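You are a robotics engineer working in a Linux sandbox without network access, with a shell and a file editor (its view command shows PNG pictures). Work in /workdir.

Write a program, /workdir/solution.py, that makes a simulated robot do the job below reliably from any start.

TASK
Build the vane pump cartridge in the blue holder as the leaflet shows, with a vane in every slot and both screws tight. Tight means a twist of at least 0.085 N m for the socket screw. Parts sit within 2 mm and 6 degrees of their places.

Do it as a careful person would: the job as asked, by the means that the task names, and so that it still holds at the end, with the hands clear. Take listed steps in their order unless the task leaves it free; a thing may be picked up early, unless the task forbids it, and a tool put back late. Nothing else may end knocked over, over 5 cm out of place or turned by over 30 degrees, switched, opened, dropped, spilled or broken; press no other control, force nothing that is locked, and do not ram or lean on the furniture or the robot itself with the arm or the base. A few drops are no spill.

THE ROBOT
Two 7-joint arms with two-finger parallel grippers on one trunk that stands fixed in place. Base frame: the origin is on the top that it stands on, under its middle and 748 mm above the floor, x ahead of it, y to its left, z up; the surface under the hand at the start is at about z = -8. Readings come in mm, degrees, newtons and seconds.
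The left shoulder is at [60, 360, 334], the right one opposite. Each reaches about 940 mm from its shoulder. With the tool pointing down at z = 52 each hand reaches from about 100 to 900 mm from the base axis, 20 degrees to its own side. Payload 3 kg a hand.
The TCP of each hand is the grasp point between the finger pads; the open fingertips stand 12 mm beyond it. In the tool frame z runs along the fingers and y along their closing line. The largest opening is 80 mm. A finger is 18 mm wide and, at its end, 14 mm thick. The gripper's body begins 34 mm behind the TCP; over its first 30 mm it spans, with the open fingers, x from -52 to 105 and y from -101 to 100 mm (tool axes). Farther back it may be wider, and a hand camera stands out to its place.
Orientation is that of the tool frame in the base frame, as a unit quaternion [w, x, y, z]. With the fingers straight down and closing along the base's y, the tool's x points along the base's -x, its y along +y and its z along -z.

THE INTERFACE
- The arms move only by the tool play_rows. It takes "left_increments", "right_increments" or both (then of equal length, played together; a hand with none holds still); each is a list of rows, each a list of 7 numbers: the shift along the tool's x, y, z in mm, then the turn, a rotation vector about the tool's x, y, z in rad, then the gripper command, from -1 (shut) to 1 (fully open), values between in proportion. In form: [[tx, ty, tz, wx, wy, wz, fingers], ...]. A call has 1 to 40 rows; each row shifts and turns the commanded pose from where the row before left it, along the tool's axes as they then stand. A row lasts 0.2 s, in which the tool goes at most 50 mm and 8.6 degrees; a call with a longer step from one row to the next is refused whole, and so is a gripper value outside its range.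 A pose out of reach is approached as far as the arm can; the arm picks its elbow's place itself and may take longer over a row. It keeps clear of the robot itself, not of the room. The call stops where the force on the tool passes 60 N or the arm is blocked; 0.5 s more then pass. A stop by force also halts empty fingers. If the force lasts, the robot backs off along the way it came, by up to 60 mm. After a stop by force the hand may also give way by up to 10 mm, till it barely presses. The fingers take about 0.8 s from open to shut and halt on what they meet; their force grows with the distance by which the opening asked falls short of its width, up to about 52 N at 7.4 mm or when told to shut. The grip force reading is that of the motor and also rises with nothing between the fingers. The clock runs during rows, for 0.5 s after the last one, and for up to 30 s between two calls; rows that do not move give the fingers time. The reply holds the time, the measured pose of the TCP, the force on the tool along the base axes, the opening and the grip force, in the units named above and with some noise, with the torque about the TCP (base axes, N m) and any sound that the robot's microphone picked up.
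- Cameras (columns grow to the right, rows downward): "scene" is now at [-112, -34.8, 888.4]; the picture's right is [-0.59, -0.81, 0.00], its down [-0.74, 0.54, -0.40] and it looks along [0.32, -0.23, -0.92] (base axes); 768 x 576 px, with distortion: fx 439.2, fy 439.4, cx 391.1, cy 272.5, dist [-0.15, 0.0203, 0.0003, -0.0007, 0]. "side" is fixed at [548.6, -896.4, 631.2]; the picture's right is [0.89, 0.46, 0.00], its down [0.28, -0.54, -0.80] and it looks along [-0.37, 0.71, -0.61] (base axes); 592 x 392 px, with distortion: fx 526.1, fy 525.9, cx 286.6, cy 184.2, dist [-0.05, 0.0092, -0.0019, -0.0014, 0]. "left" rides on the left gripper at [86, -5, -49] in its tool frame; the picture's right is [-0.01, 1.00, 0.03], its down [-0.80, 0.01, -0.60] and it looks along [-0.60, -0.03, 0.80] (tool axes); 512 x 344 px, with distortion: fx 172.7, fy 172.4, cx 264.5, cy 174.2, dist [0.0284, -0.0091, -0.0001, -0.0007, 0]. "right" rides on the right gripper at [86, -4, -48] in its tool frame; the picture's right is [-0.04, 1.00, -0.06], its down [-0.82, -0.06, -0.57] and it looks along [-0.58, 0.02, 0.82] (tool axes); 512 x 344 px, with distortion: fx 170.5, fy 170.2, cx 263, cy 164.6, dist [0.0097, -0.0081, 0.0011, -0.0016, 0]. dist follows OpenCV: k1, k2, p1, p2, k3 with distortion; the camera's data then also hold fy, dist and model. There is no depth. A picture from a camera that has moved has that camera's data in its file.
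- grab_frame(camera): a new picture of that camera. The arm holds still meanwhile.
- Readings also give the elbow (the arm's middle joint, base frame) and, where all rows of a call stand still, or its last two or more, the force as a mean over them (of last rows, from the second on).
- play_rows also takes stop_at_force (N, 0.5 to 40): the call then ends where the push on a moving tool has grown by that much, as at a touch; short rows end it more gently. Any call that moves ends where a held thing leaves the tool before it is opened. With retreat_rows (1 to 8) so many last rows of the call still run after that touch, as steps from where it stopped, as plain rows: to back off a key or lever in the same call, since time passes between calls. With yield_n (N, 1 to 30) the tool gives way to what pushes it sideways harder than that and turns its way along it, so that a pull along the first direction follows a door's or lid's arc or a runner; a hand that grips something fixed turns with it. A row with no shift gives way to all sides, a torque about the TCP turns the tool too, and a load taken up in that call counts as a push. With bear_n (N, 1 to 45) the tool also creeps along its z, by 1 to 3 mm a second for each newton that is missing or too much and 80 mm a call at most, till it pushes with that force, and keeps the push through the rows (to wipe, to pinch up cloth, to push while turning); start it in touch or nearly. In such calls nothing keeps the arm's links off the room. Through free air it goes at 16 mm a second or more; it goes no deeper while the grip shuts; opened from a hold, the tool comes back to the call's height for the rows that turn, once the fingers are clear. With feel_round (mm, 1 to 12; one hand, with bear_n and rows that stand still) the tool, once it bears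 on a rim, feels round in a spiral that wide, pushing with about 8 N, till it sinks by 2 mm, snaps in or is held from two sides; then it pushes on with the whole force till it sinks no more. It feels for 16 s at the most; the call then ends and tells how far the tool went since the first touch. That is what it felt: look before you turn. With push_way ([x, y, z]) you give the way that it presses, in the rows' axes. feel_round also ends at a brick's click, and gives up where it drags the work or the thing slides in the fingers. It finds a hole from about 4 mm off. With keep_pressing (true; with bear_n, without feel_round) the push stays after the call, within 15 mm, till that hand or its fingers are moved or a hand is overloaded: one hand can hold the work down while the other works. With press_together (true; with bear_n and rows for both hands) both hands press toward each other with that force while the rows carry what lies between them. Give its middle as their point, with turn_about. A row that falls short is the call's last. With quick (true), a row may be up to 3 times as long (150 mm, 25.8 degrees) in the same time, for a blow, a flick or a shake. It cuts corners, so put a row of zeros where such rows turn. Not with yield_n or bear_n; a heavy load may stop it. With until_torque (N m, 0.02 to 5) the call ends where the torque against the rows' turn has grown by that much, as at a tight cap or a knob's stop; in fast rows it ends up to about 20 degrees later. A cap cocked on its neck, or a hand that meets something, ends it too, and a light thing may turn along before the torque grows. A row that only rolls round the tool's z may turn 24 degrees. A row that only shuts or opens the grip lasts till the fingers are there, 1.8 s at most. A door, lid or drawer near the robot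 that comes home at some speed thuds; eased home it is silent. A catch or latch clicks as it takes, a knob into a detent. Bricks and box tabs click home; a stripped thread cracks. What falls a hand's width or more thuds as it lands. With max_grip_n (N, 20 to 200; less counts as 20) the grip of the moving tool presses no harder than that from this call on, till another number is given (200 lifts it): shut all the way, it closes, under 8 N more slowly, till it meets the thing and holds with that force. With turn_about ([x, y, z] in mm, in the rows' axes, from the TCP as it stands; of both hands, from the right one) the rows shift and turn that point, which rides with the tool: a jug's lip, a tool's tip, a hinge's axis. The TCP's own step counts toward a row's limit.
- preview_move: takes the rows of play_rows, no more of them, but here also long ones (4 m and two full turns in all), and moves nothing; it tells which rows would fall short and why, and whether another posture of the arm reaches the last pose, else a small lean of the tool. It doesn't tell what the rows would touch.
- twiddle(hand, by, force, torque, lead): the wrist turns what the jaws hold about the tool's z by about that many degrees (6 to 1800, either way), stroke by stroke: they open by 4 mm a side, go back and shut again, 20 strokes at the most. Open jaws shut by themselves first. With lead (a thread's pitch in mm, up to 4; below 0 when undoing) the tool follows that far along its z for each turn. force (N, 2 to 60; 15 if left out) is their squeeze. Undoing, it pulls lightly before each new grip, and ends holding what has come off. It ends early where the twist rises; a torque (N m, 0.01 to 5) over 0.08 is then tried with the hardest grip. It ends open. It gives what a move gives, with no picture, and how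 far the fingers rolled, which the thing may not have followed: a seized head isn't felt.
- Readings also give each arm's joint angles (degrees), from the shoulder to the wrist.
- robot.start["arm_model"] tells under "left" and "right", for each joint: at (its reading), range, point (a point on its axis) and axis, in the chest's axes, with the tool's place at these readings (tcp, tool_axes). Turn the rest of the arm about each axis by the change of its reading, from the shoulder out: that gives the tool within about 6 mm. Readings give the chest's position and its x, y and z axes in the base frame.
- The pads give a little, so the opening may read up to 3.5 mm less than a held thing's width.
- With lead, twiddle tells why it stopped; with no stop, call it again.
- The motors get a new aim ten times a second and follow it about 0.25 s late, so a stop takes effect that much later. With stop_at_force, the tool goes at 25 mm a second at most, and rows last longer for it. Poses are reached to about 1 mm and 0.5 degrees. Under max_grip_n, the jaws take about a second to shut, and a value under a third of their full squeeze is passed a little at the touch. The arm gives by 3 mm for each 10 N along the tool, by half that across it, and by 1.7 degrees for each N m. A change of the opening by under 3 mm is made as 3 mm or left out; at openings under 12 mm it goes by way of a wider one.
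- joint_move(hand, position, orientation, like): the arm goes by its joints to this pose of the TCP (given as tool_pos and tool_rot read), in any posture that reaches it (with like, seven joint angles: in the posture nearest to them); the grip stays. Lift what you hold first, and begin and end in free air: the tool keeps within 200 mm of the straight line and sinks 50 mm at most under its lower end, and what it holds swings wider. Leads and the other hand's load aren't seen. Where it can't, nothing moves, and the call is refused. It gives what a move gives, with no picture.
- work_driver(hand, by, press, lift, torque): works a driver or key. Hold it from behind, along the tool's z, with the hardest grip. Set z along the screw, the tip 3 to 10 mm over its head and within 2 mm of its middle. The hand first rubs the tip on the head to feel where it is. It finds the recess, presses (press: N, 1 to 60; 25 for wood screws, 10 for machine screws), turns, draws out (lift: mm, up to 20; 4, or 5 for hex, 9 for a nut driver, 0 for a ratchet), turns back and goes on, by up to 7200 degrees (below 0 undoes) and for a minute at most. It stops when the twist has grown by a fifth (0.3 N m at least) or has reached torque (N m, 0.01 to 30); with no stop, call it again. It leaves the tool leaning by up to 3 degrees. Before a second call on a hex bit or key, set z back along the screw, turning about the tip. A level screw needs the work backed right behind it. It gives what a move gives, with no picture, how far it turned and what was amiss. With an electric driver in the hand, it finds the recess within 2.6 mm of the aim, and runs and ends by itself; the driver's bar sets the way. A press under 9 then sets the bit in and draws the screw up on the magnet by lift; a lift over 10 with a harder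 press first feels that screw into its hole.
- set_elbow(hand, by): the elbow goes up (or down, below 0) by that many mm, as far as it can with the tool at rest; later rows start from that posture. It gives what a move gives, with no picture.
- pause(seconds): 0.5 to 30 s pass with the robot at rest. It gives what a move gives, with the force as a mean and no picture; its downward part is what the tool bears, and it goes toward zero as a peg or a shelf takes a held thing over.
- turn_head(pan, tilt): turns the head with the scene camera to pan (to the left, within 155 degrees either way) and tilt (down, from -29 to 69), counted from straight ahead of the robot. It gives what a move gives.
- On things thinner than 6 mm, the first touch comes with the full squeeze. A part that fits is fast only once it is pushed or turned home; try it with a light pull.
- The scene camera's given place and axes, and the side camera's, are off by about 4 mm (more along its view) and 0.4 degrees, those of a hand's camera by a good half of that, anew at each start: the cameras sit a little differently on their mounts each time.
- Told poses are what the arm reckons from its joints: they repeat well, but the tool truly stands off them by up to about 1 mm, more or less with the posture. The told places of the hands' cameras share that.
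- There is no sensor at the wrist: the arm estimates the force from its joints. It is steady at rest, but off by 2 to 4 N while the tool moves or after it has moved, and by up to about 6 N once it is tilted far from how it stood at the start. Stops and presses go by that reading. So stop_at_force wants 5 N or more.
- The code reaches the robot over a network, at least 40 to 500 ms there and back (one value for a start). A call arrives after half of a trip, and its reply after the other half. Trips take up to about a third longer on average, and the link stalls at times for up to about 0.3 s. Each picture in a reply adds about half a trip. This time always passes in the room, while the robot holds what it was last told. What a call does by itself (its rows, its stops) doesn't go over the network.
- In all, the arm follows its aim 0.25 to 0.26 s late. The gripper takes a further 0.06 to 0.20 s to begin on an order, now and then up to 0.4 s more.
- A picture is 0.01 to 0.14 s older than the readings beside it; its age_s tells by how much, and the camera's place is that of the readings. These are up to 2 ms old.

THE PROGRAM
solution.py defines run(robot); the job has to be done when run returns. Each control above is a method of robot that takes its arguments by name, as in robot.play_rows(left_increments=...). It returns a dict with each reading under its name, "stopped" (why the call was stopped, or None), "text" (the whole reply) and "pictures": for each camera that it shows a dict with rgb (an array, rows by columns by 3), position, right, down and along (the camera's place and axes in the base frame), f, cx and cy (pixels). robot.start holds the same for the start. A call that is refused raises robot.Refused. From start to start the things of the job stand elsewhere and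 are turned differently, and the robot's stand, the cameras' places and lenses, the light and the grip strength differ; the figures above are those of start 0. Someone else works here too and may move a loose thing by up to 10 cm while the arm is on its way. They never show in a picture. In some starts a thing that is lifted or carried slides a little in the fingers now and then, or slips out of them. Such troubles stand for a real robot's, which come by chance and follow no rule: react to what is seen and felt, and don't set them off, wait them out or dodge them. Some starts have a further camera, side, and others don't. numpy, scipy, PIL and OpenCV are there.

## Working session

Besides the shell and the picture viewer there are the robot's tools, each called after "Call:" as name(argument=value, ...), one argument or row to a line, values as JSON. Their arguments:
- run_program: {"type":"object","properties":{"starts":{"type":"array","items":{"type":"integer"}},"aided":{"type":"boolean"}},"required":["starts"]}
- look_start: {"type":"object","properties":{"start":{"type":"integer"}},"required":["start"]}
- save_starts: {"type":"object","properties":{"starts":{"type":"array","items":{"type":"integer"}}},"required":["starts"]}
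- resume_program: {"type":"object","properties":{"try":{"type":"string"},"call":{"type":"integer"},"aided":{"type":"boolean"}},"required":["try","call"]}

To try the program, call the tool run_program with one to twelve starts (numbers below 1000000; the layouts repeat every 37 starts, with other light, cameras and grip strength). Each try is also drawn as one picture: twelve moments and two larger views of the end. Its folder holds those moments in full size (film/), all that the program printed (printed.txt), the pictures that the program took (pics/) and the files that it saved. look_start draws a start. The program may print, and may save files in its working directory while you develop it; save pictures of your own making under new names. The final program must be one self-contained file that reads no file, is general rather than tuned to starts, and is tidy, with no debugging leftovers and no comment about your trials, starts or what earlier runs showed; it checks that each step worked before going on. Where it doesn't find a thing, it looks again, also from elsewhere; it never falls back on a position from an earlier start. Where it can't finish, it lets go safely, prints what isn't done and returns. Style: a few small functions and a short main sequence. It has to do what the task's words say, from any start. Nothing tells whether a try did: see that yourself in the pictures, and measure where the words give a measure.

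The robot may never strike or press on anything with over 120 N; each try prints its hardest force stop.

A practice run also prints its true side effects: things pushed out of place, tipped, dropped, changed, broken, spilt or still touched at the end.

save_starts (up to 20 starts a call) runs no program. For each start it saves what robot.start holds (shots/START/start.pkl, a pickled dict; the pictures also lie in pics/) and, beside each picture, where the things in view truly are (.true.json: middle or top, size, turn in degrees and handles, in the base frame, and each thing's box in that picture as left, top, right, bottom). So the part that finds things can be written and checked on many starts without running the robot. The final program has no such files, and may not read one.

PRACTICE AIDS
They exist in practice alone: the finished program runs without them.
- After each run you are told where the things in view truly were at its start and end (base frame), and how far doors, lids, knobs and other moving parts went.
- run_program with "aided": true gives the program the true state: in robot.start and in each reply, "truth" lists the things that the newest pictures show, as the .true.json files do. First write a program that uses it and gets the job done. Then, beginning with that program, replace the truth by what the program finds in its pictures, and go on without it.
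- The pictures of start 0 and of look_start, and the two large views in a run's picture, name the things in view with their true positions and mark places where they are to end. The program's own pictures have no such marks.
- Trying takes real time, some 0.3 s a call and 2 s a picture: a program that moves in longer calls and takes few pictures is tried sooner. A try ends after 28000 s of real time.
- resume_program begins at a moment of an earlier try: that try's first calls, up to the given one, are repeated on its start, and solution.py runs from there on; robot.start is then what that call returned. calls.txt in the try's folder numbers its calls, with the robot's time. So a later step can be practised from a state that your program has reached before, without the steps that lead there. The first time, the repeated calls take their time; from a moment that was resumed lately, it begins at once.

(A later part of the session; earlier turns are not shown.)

```bash
cd /workdir && ls && wc -l src/*.py dev/*.py && cat src/a_vision.py
```

```text
dev
out
pics
runs
shots
solution.py
src
start0
  281 src/a_vision.py
  119 src/b_arm.py
  130 src/c_bench.py
   71 src/d_find.py
  159 src/e_job.py
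   31 dev/c1.py
   85 dev/efit.py
    5 dev/fc.py
   24 dev/kin.py
   52 dev/lib0.py
   13 dev/mont.py
   18 dev/ov.py
   22 dev/pfit.py
   14 dev/show.py
   12 dev/t1.py
   12 dev/t2.py
   25 dev/t3.py
   18 dev/t4.py
   10 dev/t5.py
    8 dev/t6.py
   16 dev/t7.py
   25 dev/t8.py
    7 dev/t9.py
   81 dev/tail.py
   15 dev/vis.py
    7 dev/vw.py
   10 dev/x1.py
 1270 total
"""Builds the vane pump cartridge in the blue holder.

Units are mm, degrees and newtons. A pose is a 4x4 matrix in the base frame. A thing's frame lies in the middle of
its foot. A hand's frame lies in its TCP, with z up the wrist and x away from its camera.
"""
from collections import namedtuple
from itertools import product

import cv2
import numpy as np
from scipy import fft, ndimage, optimize
from scipy.spatial.transform import Rotation


class Trouble(Exception):
    """A step did not work."""


# ---------------------------------------------------------------- poses

def frame(x=0.0, y=0.0, z=0.0, yaw=0.0, pitch=0.0, roll=0.0):
    pose = np.eye(4)
    pose[:3, :3] = Rotation.from_euler("ZYX", [yaw, pitch, roll], degrees=True).as_matrix()
    pose[:3, 3] = x, y, z
    return pose


def numbers(pose):
    """The six arguments of frame() that give this pose."""
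    return np.r_[pose[:3, 3], Rotation.from_matrix(pose[:3, :3]).as_euler("ZYX", degrees=True)]


def carry(pose, points):
    return np.asarray(points, float) @ pose[:3, :3].T + pose[:3, 3]


def raised(pose, height):
    return frame(z=height) @ pose


def wrap(angle, period=360.0):
    return (angle + period / 2) % period - period / 2


def polar(radius, angle):
    return np.stack([radius * np.cos(np.radians(angle)), radius * np.sin(np.radians(angle))], -1)


def unit(vectors):
    return vectors / np.linalg.norm(vectors, axis=-1, keepdims=True)


inverse, length = np.linalg.inv, np.linalg.norm


# ---------------------------------------------------------------- how the things look

# An outline's inside differs from its outside in a picture layer (0 brightness, 1 red minus blue), with a sign.
LIGHT, DARK, EITHER, WARM, BLUE = (0, 1), (0, -1), (0, 0), (1, 1), (1, -1)


def outline(corners, look, top, foot=None, spacing=2.0):
    """Edge points along a line that has the inside on its left. With a foot, they are the silhouette of a wall.

    Columns: x, y, outward normal (2), foot, top, layer, sign.
    """
    rows = []
    for a, b in zip(np.array(corners[:-1], float), np.array(corners[1:], float)):
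        count = max(1, round(length(b - a) / spacing))
        dx, dy = unit(b - a)
        rows += [[*(a + (b - a) * (i + 1) / (count + 1)), dy, -dx, foot or top, top, *look] for i in range(count)]
    return np.array(rows)


def circle(radius, centre=(0, 0)):
    return polar(radius, np.linspace(0, 360, 11 + int(2 * radius))) + centre


def oblong(width, depth, centre=(0, 0)):
    return np.array([[-1, -1], [1, -1], [1, 1], [-1, 1], [-1, -1]]) * [width / 2, depth / 2] + centre


def turned(corners, angle):
    return np.array(corners) @ frame(yaw=angle)[:2, :2].T


SCREW_HOLES, DOWEL_HOLES = polar(24.7, np.array([0, 180])), polar(25.35, np.array([43, 223]))
SLOT_ANGLES = 22.5 + 45 * np.arange(8)
VANE_SEATS = [(x, y) for y in (-18, 18) for x in (-54, -18, 18, 54)]
DOWEL_SEATS, SCREW_SEATS, KEY_SEAT = (-72, -38), (-4, 30), 76


def bolt_holes(z):
    return [outline(circle(radius, centre), DARK, z)
            for radius, centres in ((3.15, SCREW_HOLES), (2.65, DOWEL_HOLES)) for centre in centres]


def ports(z):
    sweep = np.linspace(-19, 19, 6)
    return [outline(polar(radius, middle + way * sweep), DARK, z)
            for middle in (45, 135, 225, 315) for radius, way in ((17.15, 1), (13.85, -1))]


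EDGES = {name: np.vstack(parts) for name, parts in {
    "holder": [outline(oblong(123.9, 95.8), BLUE, 10.8, spacing=3), outline(circle(31.6), DARK, 16.4)[::2],
               outline(circle(37.55), LIGHT, 16.4)[::2]],
    "vane block": [outline(oblong(140, 66), LIGHT, 14, spacing=3),
                   *[outline(oblong(4, 10.8, seat), DARK, 27, 14, 3) for seat in VANE_SEATS]],
    "pin block": [outline(oblong(186, 50), LIGHT, 27, spacing=3),
                  *[outline(circle(3.1, (x, 0)), DARK, 27)[::2] for x in (*DOWEL_SEATS, *SCREW_SEATS, KEY_SEAT)]],
    "port plate": [outline(circle(30), WARM, 13.3, 1.5), outline(circle(7), DARK, 13), *bolt_holes(13), *ports(13)],
    "pressure plate": [outline(circle(30), WARM, 11.2, 1.5), outline(circle(7), DARK, 25), *bolt_holes(10.9),
                       *ports(11)],
    "cam ring": [outline(circle(30), EITHER, 23.2), outline(circle(21) * [0.929, 1.062], DARK, 23),
                 *bolt_holes(23.2)],
    "rotor": [outline(oblong(9.55, 9.55), DARK, 23),
              *[outline(turned([(18, 1.9), (8.3, 1.9), (8.3, -1.9), (18, -1.9)], a), DARK, 23.2) for a in SLOT_ANGLES],
              *[outline(polar(18.2, a + np.linspace(9, 36, 4)), EITHER, 23.2) for a in SLOT_ANGLES]],
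}.items()}

# The turn after which the edges repeat, and a warm and a less warm spot that tell the two half turns apart.
PERIODS = dict.fromkeys(EDGES, 180) | {"rotor": 90}
MARKS = {"holder": [(0, 29.4, 18), (0, -29.4, 18)], "port plate": [(0, -28.3, 13.5), (0, 28.3, 13.5)],
         "pin block": [(KEY_SEAT, 0, 82), (-KEY_SEAT, 0, 82)]}

PAD_FACE = frame(x=-11, yaw=-90, roll=90)  # the plane of the pads' sides that the hand camera sees


def pad_edges(width):
    """The outer and lower edges of both pads, in PAD_FACE."""
    inner, outer = width / 2, width / 2 + 8
    return np.vstack([outline([(-outer, 7), (-outer, -7.6), (-inner, -7.6)], DARK, 0, spacing=1),
                      outline([(inner, -7.6), (outer, -7.6), (outer, 7)], DARK, 0, spacing=1)])


LEAFLET_UP = np.array([0, 0.335, 0.632])  # from the sheet's foot to its top, in sheet widths


# ---------------------------------------------------------------- vision

class View:
    """A picture with its camera. The camera's frame has x to the right, y down and z along the view."""

    def __init__(self, picture):
        self.camera = np.eye(4)
        self.camera[:3] = np.transpose([picture[key] for key in ("right", "down", "along", "position")])
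        self.focal = np.array([picture["f"], picture.get("fy", picture["f"])])
        self.middle = np.array([picture["cx"], picture["cy"]])
        self.distortion = picture.get("dist", np.zeros(5))
        rgb = picture["rgb"].astype(np.float32)
        self.size = np.array(rgb.shape[1::-1])
        plain = np.ptp(rgb, axis=2) < 0.3 * rgb.max(2)
        rgb /= np.median(rgb[plain], axis=0)
        self.layers = np.array([rgb.mean(2), rgb[..., 0] - rgb[..., 2]])

    def project(self, points, camera=None):
        local = carry(inverse(self.camera if camera is None else camera), points)
        x, y = np.moveaxis(np.clip(local[..., :2] / np.maximum(local[..., 2:], 1), -5, 5), -1, 0)
        k1, k2, p1, p2, k3 = self.distortion
        r2 = np.minimum(x * x + y * y, 3)
        gain = 1 + r2 * (k1 + r2 * (k2 + r2 * k3))
        bent = [x * gain + 2 * p1 * x * y + p2 * (r2 + 2 * x * x), y * gain + 2 * p2 * x * y + p1 * (r2 + 2 * y * y)]
        return np.stack(bent, -1) * self.focal + self.middle

    def shows(self, pixels):
        return ((pixels > 3) & (pixels < self.size - 4)).all(-1)


def sample(image, pixels):
    return ndimage.map_coordinates(image, [pixels[..., 1], pixels[..., 0]], order=1, mode="nearest")


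def sweep(view, name, centre, half, step, allowed=None):
    """Tries every place and turn of a thing within `half` of a point on its support. Gives score and pose."""
    edges = EDGES[name]
    level = np.median(edges[:, 5])
    edges = edges[(edges[:, 4] < level + 7) & (edges[:, 5] > level - 7)]
    size = fft.next_fast_len(int(2 * (half + abs(edges[:, :2]).max()) / step))
    offsets = (np.arange(size) - size // 2) * step
    grid = np.stack(np.meshgrid(offsets, offsets, [level], indexing="ij"), -1)[:, :, 0] + centre
    pixels = view.project(grid)
    slopes = []
    for layer in view.layers:
        flat = sample(layer, pixels)
        slope = ndimage.gaussian_filter(flat, 0.9, (1, 0)) + 1j * ndimage.gaussian_filter(flat, 0.9, (0, 1))
        slopes.append((view.shows(pixels) * slope / (abs(slope) + 0.04)).astype(np.complex64))
    spectra = fft.fft2([*slopes, slopes[0] ** 2 / (abs(slopes[0]) + 1e-6)])
    inside = (abs(grid - centre)[..., :2] <= half).all(-1) & (True if allowed is None else allowed(grid))
    kinds, signs = np.where(edges[:, 7] == 0, 2, edges[:, 6]).astype(int), edges[:, 7]
    best = 0.0, frame(*centre)
    for yaw in np.arange(0, PERIODS[name], np.degrees(1.3 * step / abs(edges[:, :2]).max())):
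        cells = np.round(turned(edges[:, :2], yaw) / step).astype(int)
        normals = turned(edges[:, 2:4], yaw) @ [1, 1j]
        kernel = np.zeros_like(spectra)
        np.add.at(kernel, (kinds, *cells.T), np.where(signs == 0, normals ** 2, -signs * normals))
        scores = inside * fft.ifft2((spectra * fft.fft2(kernel).conj()).sum(0)).real / len(edges)
        if scores.max() > best[0]:
            best = scores.max(), frame(*grid.reshape(-1, 3)[scores.argmax(), :2], centre[2], yaw)
    return best


def right_way_round(view, name, pose):
    if name not in MARKS:
        return pose
    warm, other = sample(ndimage.gaussian_filter(view.layers[1], 1), view.project(carry(pose, MARKS[name])))
    return pose if warm > other else pose @ frame(yaw=180)


def match_edges(view, camera, edges, pose, reach):
    """Looks across each edge point, `reach` pixels to each side. Gives points, normals, pixels found, weights."""
    eye = carry(inverse(pose), camera[:3, 3])
    facing = ((eye[:2] - edges[:, :2]) * edges[:, 2:4]).sum(1) > 0
    points = np.c_[edges[:, :2], np.where(facing, edges[:, 4], edges[:, 5])]
    pixels = view.project(carry(pose, points), camera)
    along = unit(view.project(carry(pose, points + 0.1 * edges[:, [3, 2, 2]] * [-1, 1, 0]), camera) - pixels + 1e-9)
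    normals = along[:, ::-1] * [-1, 1]
    steps = np.arange(-reach - 2, reach + 2.01, 0.125)
    across = pixels[:, None] + steps[:, None] * normals[:, None]
    profiles = [sum(sample(layer, across + shift * along[:, None]) for shift in (-0.8, 0, 0.8)) / 3
                for layer in view.layers]
    fall = -8 * ndimage.gaussian_filter1d(np.where(edges[:, 6:7], *profiles[::-1]), 4, order=1, mode="nearest")
    fall = np.where(edges[:, 7:] == 0, abs(fall), fall * edges[:, 7:])
    peaks = (fall == ndimage.maximum_filter1d(fall, 3)) * (abs(steps) <= reach) * np.maximum(fall, 0)
    best = (peaks * np.exp(-0.5 * (steps / reach) ** 2)).argmax(1)
    strength = peaks[np.arange(len(best)), best] * view.shows(pixels)
    return points, normals, pixels + steps[best, None] * normals, strength / (strength + 0.04)


def adjust(sights, stiffness, reaches):
    """Finds the values for which sights(values), a list of (view, camera, edges, pose), fits the pictures best.

    Each value is drawn toward zero by its stiffness. Also gives how well the edges in view were found (0 to 1).
    """
    def misses(state):
        values, swell = state[:-6], state[-6:]  # blur lets each kind of outline swell by its own amount
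        return np.concatenate([stiffness * values, swell] + [
            weights * (((view.project(carry(pose, points), camera) - found) * normals).sum(1)
                       + swell[(3 * edges[:, 6] + edges[:, 7] + 1).astype(int)])
            for (view, camera, edges, pose), (points, normals, found, weights) in zip(sights(values), matches)])

    best = np.zeros(len(stiffness) + 6)
    for reach in reaches:
        seen = sights(best[:-6])
        matches = [match_edges(*sight, reach) for sight in seen]
        best = optimize.least_squares(misses, best, loss="soft_l1", f_scale=reach / 8).x
    support = np.concatenate([match[3][sight[0].shows(match[2])] for sight, match in zip(seen, matches)])
    return best[:-6], support.sum() / max(len(support), 0.4 * len(seen[0][2]))


def fit(view, edges, pose, free=(0, 1, 3), reaches=(4, 2, 1.5)):
    """Fits the `free` ones of a pose's six numbers to a picture. Gives the pose and the edges' support."""
    def changed(values):
        return pose @ frame(*values @ np.eye(6)[list(free)])

    best, support = adjust(lambda values: [(view, view.camera, edges, changed(values))], [0.02] * len(free), reaches)
    return changed(best), support


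def find_leaflet(view, table):
    """Matches the sheet's pattern of drawings. Gives the pose of the middle of its foot, and its width."""
    u, v = np.mgrid[-0.56:0.57:0.04, -0.06:1.1:0.055].reshape(2, -1)
    drawings = [(-0.36, 0.755, 1), (-0.243, 0.165, 1), (0.24, 0.15, 1), (-0.36, 0.43, 0.6),
                *product((-0.12, 0.12, 0.36), (0.43, 0.72), (0.55,))]
    ink = sum(dark * np.exp(-((u - a) ** 2 / 0.01 + (v - b) ** 2 / 0.012) ** 2) for a, b, dark in drawings)
    pattern = np.where((abs(u) < 0.5) & (abs(v - 0.5) < 0.5), 1 - ink, 0.6)
    sheet = np.outer(u, [1, 0, 0]) + np.outer(v, LEAFLET_UP)
    image = ndimage.gaussian_filter(view.layers[0], 2.5)

    def mismatch(trials):
        x, y, yaw, width = trials[..., None]
        flat = x + 1j * y + width * (sheet[:, :2] @ [1, 1j]) * np.exp(1j * np.radians(yaw))
        seen = sample(image, view.project(np.stack([flat.real, flat.imag, table + width * sheet[:, 2]], -1)))
        return -unit(seen - seen.mean(-1, keepdims=True) + 1e-9) @ unit(pattern - pattern.mean())

    for seed in range(6):
        best = optimize.differential_evolution(mismatch, [(250, 750), (-400, 400), (-135, 0), (370, 460)],
                                               strategy="rand1bin", popsize=40, maxiter=150, tol=1e-3, seed=seed,
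                                               polish=False, vectorized=True, updating="deferred")
        if best.fun < -0.65:
            return frame(*best.x[:2], table, best.x[2]), best.x[3]
    return None
```

```bash
cd /workdir && cat src/b_arm.py src/c_bench.py
```

```text
# ---------------------------------------------------------------- arms

TOOL = frame(pitch=180)  # the tool frame of the interface, in the hand's frame


class Arm:
    """One arm with its hand and camera. With the wrist flipped, it reaches in close to its own base."""

    def __init__(self, robot, name):
        self.robot, self.name = robot, name
        self.side = 1 if name == "right" else -1
        self.shoulder = np.add(robot.start["arm_model"][name]["point"][1], robot.start["chest position"])
        self.opening, self.flipped, self.parked = 80.0, False, False
        self.correction = np.eye(4)
        self.note(robot.start)
        self.mount = inverse(self.pose) @ View(robot.start["pictures"][name]).camera

    def note(self, reply):
        self.pose = frame(*reply[self.name + "_tool_pos"])
        self.pose[:3, :3] = Rotation.from_quat(np.roll(reply[self.name + "_tool_rot"], -1)).as_matrix() @ TOOL[:3, :3]
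        self.width, self.force = reply[self.name + "_width"], np.array(reply[self.name + "_force"])
        return reply

    def rows(self, path, step=48.0, turn=8.0):
        rows, here = [], self.pose
        for goal in path:
            change = inverse(here @ TOOL) @ goal @ TOOL
            shift, twist = change[:3, 3], Rotation.from_matrix(change[:3, :3]).as_rotvec()
            count = int(max(length(shift) / step, np.degrees(length(twist)) / turn)) + 1
            rows += [[*Rotation.from_rotvec(-twist * i / count).apply(shift / count), *(twist / count),
                      self.opening / 40 - 1] for i in range(count)]
            here = goal
        return np.array(rows).tolist()

    def reaches(self, path):
        reply = self.robot.preview_move(**{self.name + "_increments": self.rows(path, 1000, 90)})
        return "every row is in reach" in reply["text"]

    def move(self, *path, step=48.0, **options):
        """Goes through the poses. Tells whether it got through without a stop."""
        rows = self.rows(path, step)
        for first in range(0, len(rows), 40):
            reply = self.note(self.robot.play_rows(**{self.name + "_increments": rows[first:first + 40]}, **options))
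            if reply["stopped"]:
                return False
        return True

    def settle(self, pose, within, below=0.0):
        """Nudges the hand till the point so far below its TCP stands right. The joints stick, so it takes tries."""
        for _ in range(6):
            miss = carry(pose - self.pose, [0, 0, -below])
            if length(miss[:2]) < within and abs(miss[2]) < max(within, 0.8):
                return
            self.move(frame(*0.8 * miss) @ self.pose)
            within *= 1.15

    def set_fingers(self, opening):
        self.opening = opening
        self.move(*[self.pose] * 3)

    def look(self):
        view = View(self.robot.grab_frame(camera=self.name)["pictures"][self.name])
        view.hand, view.width = view.camera @ inverse(self.mount), self.width
        view.camera = view.camera @ self.correction
        return view

    def bearing(self, pose, flipped):
        """A pose as seen from the shoulder: azimuth, radius, height, the hand's roll, pitch and lean."""
        x, y, z, yaw, pitch, lean = numbers(frame(*-self.shoulder[:2]) @ pose)
        azimuth, middle = np.degrees(np.arctan2(y, x)), 180 if flipped else 55
        return np.array([azimuth, np.hypot(x, y), z, wrap(self.side * (yaw - azimuth) - middle), pitch, lean])

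    def at(self, azimuth, radius, z, roll, pitch=0.0, lean=0.0):
        yaw = azimuth + self.side * (roll + (180 if self.flipped else 55))
        return frame(*(self.shoulder[:2] + polar(radius, azimuth)), z, yaw, pitch, lean)

    def slack(self, pose, flipped):
        """How far a pose lies within the arm's reach, in mm or degrees."""
        azimuth, radius, z, roll = self.bearing(pose @ frame(z=207), flipped)[:4]
        span = np.hypot(radius + (60 if flipped else -80), z - self.shoulder[2])
        return min(span - 200, 712 - span, 135 - abs(roll), 150 - abs(azimuth), 572 - z - 0.86 * radius if flipped else 99)

    def sweep_to(self, goal, height):
        """The poses of a path that goes to a height, round the shoulder, and from there to the goal."""
        start, end = self.bearing(self.pose, self.flipped), self.bearing(goal, self.flipped)
        corners = np.array([start, start, end, end])
        corners[1:3, 2] = height
        path = []
        for a, b in zip(corners, corners[1:]):
            azimuth, radius, z, roll, pitch, _ = b - a
            way = length([np.radians(azimuth) * max(a[1], b[1]), radius, z])
            count = int(np.ceil(max(way / 92, np.hypot(azimuth + self.side * roll, pitch) / 15.5) - 0.02))
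            path += [self.at(*(a + (b - a) * (i + 1) / count)) for i in range(count)]
        return path + [goal]

    def flip(self):
        """Flips the wrist over, beside the robot. The hand has to stand at flip_pose()."""
        self.flipped = not self.flipped
        pose = self.flip_pose()
        like = [-112, 0, 0, 158, -145, -20, 45] if self.flipped else [-100, -20, 0, 165, 0, 40, -90]
        self.note(self.robot.joint_move(
            hand=self.name, position=pose[:3, 3].tolist(), like=like,
            orientation=np.roll(Rotation.from_matrix((pose @ TOOL)[:3, :3]).as_quat(), 1).tolist()))

    def flip_pose(self):
        return self.at(-100, 230, 150, -90) if self.flipped else self.at(-100, 340, 200, 35)

    def ready_pose(self, z=400):
        return frame(250, -90 * self.side, z)

    def park(self):
        self.move(frame(*self.pose[:2, 3], max(400, self.pose[2, 3])), self.ready_pose(620) if self.side < 0 else frame(330, -330, 620), frame(330, -330 * self.side, 620))
        self.parked = True

    def unpark(self):
        self.move(*([self.ready_pose(620), self.ready_pose()] if self.side < 0 else [frame(380, -300, 400)]))
        self.parked = False


# ---------------------------------------------------------------- the bench

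def patch(width, depth, z, spacing=10):
    """Points all over a level oblong."""
    return np.array([(x, y, z) for x in np.linspace(-width / 2, width / 2, int(width / spacing) + 2)
                     for y in np.linspace(-depth / 2, depth / 2, int(depth / spacing) + 2)])


def drum(radius, *heights):
    return np.array([(x, y, z) for z in heights for x, y in circle(radius)[::2]])


SHAPES = {name: np.vstack(parts) for name, parts in {
    "holder": [patch(124, 96, 12), patch(112, 84, 16, 200), drum(38, 17), drum(32, 17), drum(5.5, 40, 56),
               drum(3, 23) + [0, 29.4, 0]],
    "vane block": [patch(140, 66, 14)], "pin block": [patch(186, 50, 27)],
    "port plate": [drum(30, 14), drum(20, 14)], "pressure plate": [drum(30, 12), drum(12, 26)],
    "cam ring": [drum(30, 24), drum(22, 24)], "rotor": [drum(18.5, 24), drum(9, 24)],
    "vane": [patch(10, 3, 23.5)], "dowel": [drum(2.5, 30, 46)], "screw": [drum(5, 51)], "key": [patch(72, 17, 84)],
}.items()}

MAST = np.vstack([drum(55, 20, 55), patch(190, 70, 95) - [25, 0, 0], patch(190, 70, 110) - [25, 0, 0],
                  *[patch(44, 44, z, 30) - [0.23 * (z - 105), 0, 0] for z in range(110, 500, 25)]])
ARM_BASE = np.vstack([drum(78, 20, 70, 120), drum(62, 170, 220, 270), drum(110, 330)])

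# How a part is handled. grip: the TCP's height over its foot; width: between the pads; room: how much wider they open;
# turn: the step between the hand's possible turns on it; symmetry: the step between its own possible turns;
# rims: the heights over its seat where it meets an edge; release: the height over its seat where it is let go.
Handling = namedtuple("Handling", "grip width room turn symmetry rims release")
HANDLING = {"port plate": Handling(19, 60, 12, 15, 360, (44, 11), 0),
            "dowel": Handling(42, 5, 11, 15, 15, (14,), 0),
            "rotor": Handling(20, 36.8, 10, 45, 90, (30,), 0),
            "cam ring": Handling(18, 60, 12, 15, 180, (32,), 0),
            "vane": Handling(27, 3, 11, 180, 180, (24,), 18.5),
            "pressure plate": Handling(14, 60, 12, 15, 180, (8,), 0),
            "screw": Handling(51, 10, 11, 15, 15, (45,), 9),
            "key": Handling(76, 17, 14, 180, 360, (22,), 0)}


class Thing:
    """Something on the bench. Its seat is its pose on its parent, or on the table if it has none."""

    def __init__(self, kind, seat, parent=None):
        self.kind, self.seat, self.parent = kind, seat, parent

    @property
    def pose(self):
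        return self.parent.pose @ self.seat if self.parent else self.seat


def hand_boxes(narrow, wide, load=None):
    """Boxes round one half of the hand, as lowest and highest x, y, z, and round the points of its load."""
    near, far = narrow / 2, wide / 2
    boxes = [[-9, near, -12, 9, far + 14, 10], [-11, near, 10, 11, far + 25, 34], [-32, -1, 34, 32, 104, 135],
             [30, -1, 42, 53, 18, 88], [-120, -1, 42, -30, 22, 105], [-48, -1, 135, 48, 48, 265]]
    return np.array(boxes if load is None else boxes + [[*load.min(0), *load.max(0)]])[:, None]


def clearance(pose, boxes, points):
    """The least gap between the hand and the points."""
    local = carry(inverse(pose), points)
    local[:, 1] = abs(local[:, 1])
    local = local[(local[:, 1] < 150) & (abs(local[:, 0]) < 170)]
    return np.maximum(boxes[..., :3] - local, local - boxes[..., 3:]).max(-1).min(initial=50)


class Bench:
    """The robot and what it knows of the things before it."""

    def __init__(self, robot):
        self.robot = robot
        self.left, self.right = Arm(robot, "left"), Arm(robot, "right")
        self.things, self.fixtures = {}, np.zeros((0, 3))
        self.table = -5.0

    def obstacles(self, without=None):
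        return np.vstack([self.fixtures, MAST, *[ARM_BASE + arm.shoulder * [1, 1, 0] for arm in (self.left, self.right)],
                          *[carry(t.pose, SHAPES[t.kind]) for t in self.things.values() if t is not without]])

    def held_by(self, arm):
        return next((thing for thing in self.things.values() if thing.parent is arm), None)

    def strain(self, arm, flipped, poses, boxes, points):
        """How near the limits of reach and the obstacles these poses lie; infinite if beyond."""
        slack = min(arm.slack(pose, flipped) for pose in poses)
        gap = min(clearance(pose, boxes, points) for pose in poses) if slack > 0 else 0
        return 6 * np.exp(-slack / 20) + 6 * np.exp(-gap / 4) if gap > 0 else np.inf

    def travel(self, arm, goal):
        """Goes round the obstacles to a pose in free air."""
        load = self.held_by(arm)
        points = self.obstacles(load)
        boxes = (hand_boxes(arm.width, arm.width, carry(load.seat, np.vstack([SHAPES[load.kind], SHAPES[load.kind] * [1, 1, 0]]))) if load
                 else hand_boxes(*sorted((arm.width, arm.opening))))

        def merit(path):
            between = [(a + b) / 2 for a, b in zip([arm.pose] + path, path)]
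            gaps = np.array([min(clearance(pose, boxes, points), arm.slack(pose, arm.flipped) + 25)
                             for pose in path + between])
            return np.exp(-gaps / 4).max() + np.exp(-gaps / 4).mean() + 1e-3 * max(pose[2, 3] for pose in path[:-1] + [goal]) + 1e-3 * len(path) if gaps.min() > 0 else np.inf

        lowest = min(arm.pose[2, 3], goal[2, 3])
        heights = sorted({*(lowest + np.arange(0, 300, 20)), max(arm.pose[2, 3], goal[2, 3])})
        paths = sorted((arm.sweep_to(goal, height) for height in heights), key=merit)
        path = next((path for path in paths[:4] if merit(path) < np.inf and arm.reaches(path)), None)
        if path is None or not arm.move(*path, step=30 if load else 48) or length((goal - arm.pose)[:3, 3]) > 15:
            raise Trouble(f"the {arm.name} hand cannot get to {goal[:3, 3].round()}")
        arm.settle(goal, 4)

    def put_away(self, arm):
        if not arm.parked:
            self.engage(arm, False)
            self.travel(arm, arm.ready_pose() if arm.side < 0 else frame(380, -300, 400))
            arm.park()

    def engage(self, arm, flipped):
        """Makes this arm, in this posture, the one at work."""
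        if arm.parked:
            self.put_away(self.left if arm is self.right else self.right)
            arm.unpark()
        if arm.flipped != flipped:
            self.travel(arm, arm.flip_pose())
            arm.flip()

    def postures(self):
        """Each arm and posture, with the cost of changing to it."""
        return [(arm, flipped, 0.6 * arm.parked + 0.6 * (arm.flipped != flipped) + flipped)
                for arm, flipped in ((self.left, False), (self.right, False), (self.right, True))]
```

```bash
cd /workdir && cat src/d_find.py src/e_job.py; cat dev/tail.py dev/mk.sh dev/st.sh dev/sum.sh
```

```text
# ---------------------------------------------------------------- finding things

def survey(bench):
    bench.right.park()
    bench.left.park()
    bench.robot.turn_head(pan=0, tilt=69)
    view = View(bench.robot.grab_frame(camera="scene")["pictures"]["scene"])
    leaflet, width = find_leaflet(view, bench.table)
    bench.fixtures = carry(leaflet, [width * ([u, 0, 0] + v * LEAFLET_UP) for u in np.linspace(-0.52, 0.52, 22)
                                     for v in np.linspace(0, 1.03, 16)])
    things = bench.things

    def allowed(grid):
        x, y, _ = np.moveaxis(carry(inverse(leaflet), grid), -1, 0)
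        free = (y < 0) | (abs(x) > width / 2 + y / 4)
        if name.endswith("block"):
            free &= length(grid - things["holder"].pose[:3, 3], axis=-1) < 380
        for thing in things.values():
            free &= (abs(carry(inverse(thing.pose), grid)) > abs(SHAPES[thing.kind]).max(0) + 5)[..., :2].any(-1)
        return free

    for name in EDGES:
        score, pose = sweep(view, name, np.array([250, -60, bench.table]), 460, 2, allowed)
        things[name] = Thing(name, right_way_round(view, name, pose))
    for i, (x, y) in enumerate(VANE_SEATS):
        things[f"vane {i + 1}"] = Thing("vane", frame(x, y, 5, 90), things["vane block"])
    for i in range(2):
        things[f"dowel {i + 1}"] = Thing("dowel", frame(DOWEL_SEATS[i], 0, 5), things["pin block"])
        things[f"screw {i + 1}"] = Thing("screw", frame(SCREW_SEATS[i], 0, 5), things["pin block"])
    things["key"] = Thing("key", frame(KEY_SEAT, 0, 5, 90), things["pin block"])


def locate(view, name, guess, half=25):
    score, pose = sweep(view, name, guess[:3, 3], half, 1.0)
    pose, support = fit(view, EDGES[name], right_way_round(view, name, pose), (0, 1, 2, 3) if name == 'holder' else (0, 1, 3), (5, 3, 2, 1.5))
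    if name not in ("holder", "port plate"):
        turn = numbers(inverse(pose) @ guess)[3]
        pose = pose @ frame(yaw=turn - wrap(turn, PERIODS[name]))
    print(' locate', name, round(score, 2), round(support, 2), numbers(pose)[:4], 'moved', numbers(inverse(guess) @ pose)[:4])
    return pose


def calibrate(bench, arm):
    """Finds how the hand's camera truly sits, from its pictures of the pads and of the holder."""
    holder, points = bench.things["holder"], bench.obstacles()
    centre = holder.pose[:3, 3].copy()
    poses = min(([frame(*centre, yaw) @ frame(x, 0, z) for x, z in ((45, 160), (20, 86), (65, 86))]
                 for yaw in range(0, 360, 15)), key=lambda poses: bench.strain(arm, False, poses, hand_boxes(0, 80), points))
    bench.engage(arm, False)
    views = []
    for pose, arm.opening in zip(poses, (0, 40, 80)):
        bench.travel(arm, pose)
        arm.set_fingers(arm.opening)
        views.append(arm.look())
    guess = locate(views[1], "holder", holder.pose, 35)

    def sights(values):
        return [(view, view.camera @ frame(*values[4:]), *sight) for view in views for sight in
                ((EDGES["holder"], guess @ frame(*values[:4])), (pad_edges(view.width), view.hand @ PAD_FACE))]

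    values, support = adjust(sights, [0.01] * 7 + [2] * 3, (14, 10, 6, 3, 1.5))
    holder.seat, arm.correction = guess @ frame(*values[:4]), frame(*values[4:])
    print('calib', arm.name, numbers(holder.seat), values[4:], support)
    bench.table = holder.seat[2, 3]
    shift = holder.seat[:3, 3] - centre
    bench.fixtures += shift
    for thing in bench.things.values():
        if not thing.parent and thing is not holder:
            thing.seat[:3, 3] += shift


# ---------------------------------------------------------------- moving parts

Move = namedtuple("Move", "cost arm flips grip seat")


def at_height(pose, z):
    return raised(pose, z - pose[2, 3])


def pick_poses(thing, grip):
    """Where the hand looks down on a thing, stands over it, and grasps it."""
    grasp = thing.pose @ grip
    above = at_height(grasp, carry(thing.pose, SHAPES[thing.kind])[:, 2].max() + 32)
    return [above @ frame(x=46), above, grasp]


def place_poses(bench, thing, goal, grip):
    """Where the hand looks down on a thing's goal, stands over it, and lets go."""
    how = HANDLING[thing.kind]
    above = at_height(goal, max(bench.table + 60, goal[2, 3] + how.rims[0] + 20 * (thing.kind == "screw")) + 12) @ grip
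    return [above @ frame(x=46), above, raised(goal, how.release) @ grip]


def plan(bench, thing, parent, seats):
    """Chooses the arm, its postures, the grip and the seat with which a thing is moved most easily."""
    how, points, known = HANDLING[thing.kind], bench.obstacles(thing), {}
    boxes = hand_boxes(how.width, how.width + how.room)

    def strain(arm, flipped, poses):
        key = arm, flipped, (poses[-1].round(2) + 0.0).tobytes()
        if key not in known:
            known[key] = flipped + bench.strain(arm, flipped, poses, boxes, points)
        return known[key]

    moves = []
    for turn, (arm, flipped, change) in product(range(0, 360, how.turn), bench.postures()):
        grip = frame(z=how.grip, yaw=turn)
        cost = change + strain(arm, flipped, pick_poses(thing, grip))
        if cost == np.inf:
            continue
        for seat, spin, then in product(seats, range(0, 360, how.symmetry), {False, arm is bench.right}):
            seat = seat @ frame(yaw=spin)
            more = 2 * (then != flipped) + strain(arm, then, place_poses(bench, thing, parent.pose @ seat, grip))
            moves.append(Move(cost + more, arm, (flipped, then), grip, seat))
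    best = min(moves, key=lambda move: move.cost, default=None)
    if best is None or best.cost == np.inf:
        raise Trouble(f"no hand can move the {thing.kind}")
    print('plan', thing.kind, round(best.cost, 2), best.arm.name, best.flips, numbers(best.grip)[3:5])
    return best


def look_and_plan(bench, thing, parent, seats):
    """Looks at a thing from where it is to be picked, till the plan and what is seen agree."""
    how = HANDLING[thing.kind]
    for _ in range(4):
        move, before = plan(bench, thing, parent, seats), thing.pose
        bench.engage(move.arm, move.flips[0])
        move.arm.opening = how.width + how.room
        bench.travel(move.arm, pick_poses(thing, move.grip)[0])
        root = thing.parent or thing
        root.seat = locate(move.arm.look(), root.kind, root.pose, 40)
        change = numbers(inverse(before) @ thing.pose)
        if length(change[:2]) < 8 and abs(change[3]) < 8:
            return move
    raise Trouble(f"the {thing.kind} is seen in a new place each time")


def pick(bench, thing, move):
    arm, how = move.arm, HANDLING[thing.kind]
    _, above, grasp = pick_poses(thing, move.grip)
    arm.move(above, raised(above, -14))
    arm.settle(raised(above, -14), 1.5)
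    if not arm.move(grasp, stop_at_force=10) and arm.pose[2, 3] > grasp[2, 3] + 2:
        raise Trouble(f"the fingers met something on the way down to the {thing.kind}")
    arm.settle(grasp, 0.8)
    arm.set_fingers(0)
    print(' grasp', arm.width, numbers(inverse(grasp) @ arm.pose), arm.force)
    if abs(arm.width + 0.6 - how.width) > 1.5:
        raise Trouble(f"the fingers closed to {arm.width} mm on the {thing.kind}")
    thing.parent, thing.seat = arm, frame(*numbers(inverse(arm.pose) @ thing.pose)[:4] * [1, 0, 1, 1])
    arm.move(raised(above, 4), step=12)


def lower(arm, home, how, depth):
    """Lowers the held part past its rims, to `depth` over its seat. Tells whether it got there."""
    for rim, target in zip(how.rims, [*np.add(how.rims[1:], 2), depth - 1]):
        if arm.move(raised(home, rim + 2), step=4, stop_at_force=8):
            arm.settle(raised(home, rim + 2), 0.3, how.grip)
        print(' rim', numbers(inverse(home) @ arm.pose), arm.force)
        arm.move(raised(home, target), step=3, stop_at_force=8)
        print(' down', numbers(inverse(home) @ arm.pose), arm.force)
        if arm.pose[2, 3] - home[2, 3] > rim - 1.5:
            arm.move(*[arm.pose] * 3, bear_n=9, feel_round=3)
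            print(' felt', numbers(inverse(home) @ arm.pose), arm.force)
            arm.move(at_height(arm.pose, home[2, 3] + target), step=3, stop_at_force=8)
    return arm.pose[2, 3] - home[2, 3] < depth + 1.5


def place(bench, thing, parent, move):
    arm, how = move.arm, HANDLING[thing.kind]
    bench.engage(arm, move.flips[1])
    bench.travel(arm, place_poses(bench, thing, parent.pose @ move.seat, move.grip)[0])
    view = arm.look()
    in_hand(bench, thing)
    for mark in [parent] if thing.kind == "key" else [bench.things["holder"]] + [parent] * (thing.kind != "cam ring"):
        refresh(view, mark)
    home = parent.pose @ move.seat @ inverse(thing.seat)
    look, above, _ = place_poses(bench, thing, parent.pose @ move.seat, inverse(thing.seat))
    arm.move(above)
    seated = lower(arm, home, how, how.release + (thing.kind == "vane"))
    if thing.kind == "dowel":
        for force in (15, 30, 45, 45):
            arm.move(*[arm.pose] * 6, bear_n=force)
            print(' press', force, numbers(inverse(home) @ arm.pose), arm.force)
            if arm.pose[2, 3] < home[2, 3] + 0.7:
                break
    arm.set_fingers(max(13, how.width + 8))
    thing.parent, thing.seat = parent, move.seat
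    arm.move(above, look, step=20)
    view = arm.look()
    refresh(view, thing if thing.kind in EDGES else parent)
    print(' seated', seated)


def refresh(view, thing):
    pose, support = fit(view, EDGES[thing.kind], thing.pose, reaches=(3, 2, 1.5))
    print(' mark', thing.kind, round(support, 2), numbers(inverse(thing.pose) @ pose)[:4])
    thing.seat = inverse(thing.parent.pose) @ pose if thing.parent else pose


def transfer(bench, name, parent, seats):
    thing, parent = bench.things[name], bench.things[parent]
    if thing.parent is parent:
        return
    seats = [s for s in seats if all(length((t.seat - s)[:3, 3]) > 3 for t in bench.things.values() if t.parent is parent and t.kind == thing.kind)]
    move = look_and_plan(bench, thing, parent, seats)
    pick(bench, thing, move)
    place(bench, thing, parent, move)
    mark_state(bench, name)


def run(robot):
    bench = Bench(robot)
    if not restore(bench):
        survey(bench)
        calibrate(bench, bench.left)
        calibrate(bench, bench.right)
    transfer(bench, "port plate", "holder", [frame(z=12)])
    for i in range(2):
        transfer(bench, f"dowel {i + 1}", "port plate", [frame(*hole) for hole in DOWEL_HOLES])
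    transfer(bench, "rotor", "holder", [frame(z=26)])
    transfer(bench, "cam ring", "port plate", [frame(z=14)])
    for i in range(8):
        transfer(bench, f"vane {i + 1}", "rotor", [frame(*polar(14.2, a), 0, a) for a in SLOT_ANGLES])
    transfer(bench, "pressure plate", "cam ring", [frame(z=24)])
    for i in range(2):
        transfer(bench, f"screw {i + 1}", "pressure plate", [frame(*hole, -33) for hole in SCREW_HOLES])


# ================= dev only
import pickle, time, sys, traceback
np.set_printoptions(suppress=True, precision=2, linewidth=200)
_run = run
class _R:
    def __init__(s, r):
        s._r = r; s.start = r.start; s.Refused = r.Refused; s.n = 0; s.log = open('log.txt', 'w'); s.truth = None
    def __getattr__(s, k):
        f = getattr(s._r, k)
        def g(**a):
            s.n += 1
            r = f(**a)
            h = 'left' if 'left_increments' in a or a.get('hand') == 'left' else 'right'
            o = {x: (len(y) if x.endswith('increments') else y) for x, y in a.items()}
            extra = {x: y for x, y in r.items() if not x.startswith(('left_', 'right_', 'chest', 'head', 'pictures', 'text', 'clock', 'truth', 'left joints', 'right joints')) and y is not None}
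            print(s.n, r.get('clock'), k, o, *[r.get(h + x, '') for x in ('_tool_pos', '_force', '_width', '_joint angles')], extra, r['text'][:300] if k == 'preview_move' else '', file=s.log, flush=True)
            if 'feel_round' in a or k in ('work_driver', 'twiddle'): print('  #%d' % s.n, k, extra)
            if r.get('truth'): s.truth = r['truth']
            s.last = r
            return r
        return g
_look = Arm.look
def _look2(self):
    v = _look(self)
    r = self.robot
    pickle.dump(dict(r.last, camera=v.camera, hand=self.pose, width=self.width, things={k: t.pose for k, t in _B[0].things.items()}), open('v%04d.pkl' % r.n, 'wb'))
    print('#%d' % r.n, end='')
    return v
Arm.look = _look2
_B = []
_init = Bench.__init__
def _init2(self, robot):
    if STATE:
        self.robot = robot
        for n in ('left', 'right'):
            a = Arm.__new__(Arm); a.robot = robot; a.name = n; setattr(self, n, a)
    else:
        _init(self, robot)
    _B.append(self)
Bench.__init__ = _init2
def run(robot):
    t = time.process_time()
    r = _R(robot)
    try:
        _run(r)
    except Exception:
        print(traceback.format_exc()[-1500:])
    print('calls', r.n, 'cpu', round(time.process_time() - t))

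STATE = None
def mark_state(b, name):
    r = b.robot
    arms = {a.name: {k: v for k, v in vars(a).items() if k != 'robot'} for a in (b.left, b.right)}
    names = {id(t): k for k, t in b.things.items()}
    pickle.dump(dict(arms=arms, bench={k: v for k, v in vars(b).items() if k not in ('robot', 'left', 'right', 'things')},
                     things={k: dict(vars(t), parent=names.get(id(t.parent))) for k, t in b.things.items()}), open('s%04d.pkl' % r.n, 'wb'))
    if r.truth and name in b.things:
        c = b.things[name].pose[:3, 3]; key = b.things[name].kind.split()[0]
        t = min([t for t in r.truth if key in t['name']] or [None], key=lambda t: t and length(t['centre'][:2] - c[:2]))
        if t: print(' TRUE', np.array(t['centre'][:2]) - c[:2], round(t['foot_top_z'][0] - c[2], 1), t['tilt'])
def restore(b):
    if not STATE: return False
    d = pickle.loads(STATE)
    vars(b).update(d['bench'])
    for a in (b.left, b.right): vars(a).update(d['arms'][a.name])
    b.things = {k: Thing(t['kind'], t['seat']) for k, t in d['things'].items()}
    for k, t in d['things'].items(): vars(b.things[k]).update(t, parent=b.things.get(t['parent']))
    b.robot.n = STATE_N
    return True
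_print = print
_out = open('out.txt', 'w')
def print(*a, **k):
    _print(*a, **{'file': _out, 'flush': True, **k})
def in_hand(b, thing):
    r = b.robot
    if r.truth:
        c = carry(thing.pose, [0, 0, SHAPES[thing.kind][:, 2].max() / 2]); key = thing.kind.split()[0]
        t = min([t for t in r.truth if key in t['name']] or [None], key=lambda t: t and length(t['centre'] - c))
        if t: print(' INHAND', (np.array(t['centre']) - c) @ thing.parent.pose[:3, :3], t['tilt'])
#!/bin/bash
cd /workdir; cat src/[a-z]_*.py > solution.py; [ "$1" = final ] || cat dev/tail.py $1 >> solution.py; python3 -c "import ast;ast.parse(open('solution.py').read())"; wc -l solution.py
#!/bin/bash
# st.sh RUN N : embed saved state for resuming
cd /workdir; python3 -c "
import glob
f=glob.glob('runs/%03d_*/s%04d.pkl'%($1,$2))[0]
open('solution.py','a').write('\nSTATE=%r\nSTATE_N=$2\n'%open(f,'rb').read())"
#!/bin/bash
for d in /workdir/runs/$(printf %03d $1)_*; do echo $d; grep -E "${2:-plan|TRUE|felt|Trouble|Error|INHAND|seated False}" $d/out.txt | sed -E 's/ +/ /g;s/([0-9]\.[0-9])[0-9]+/\1/g;s/\(False, False\)//' | cut -c1-100 | tr '\n' '|' | sed -E 's/\|(#[0-9]+)*plan/\n/g'; echo; grep "'stopped'" $d/log.txt | grep -v "the force on\|it sank" | sed -E "s/^([0-9]+) .*'stopped': ([^;]*).*/\1 \2/" | cut -c1-120 | head -5; done
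```

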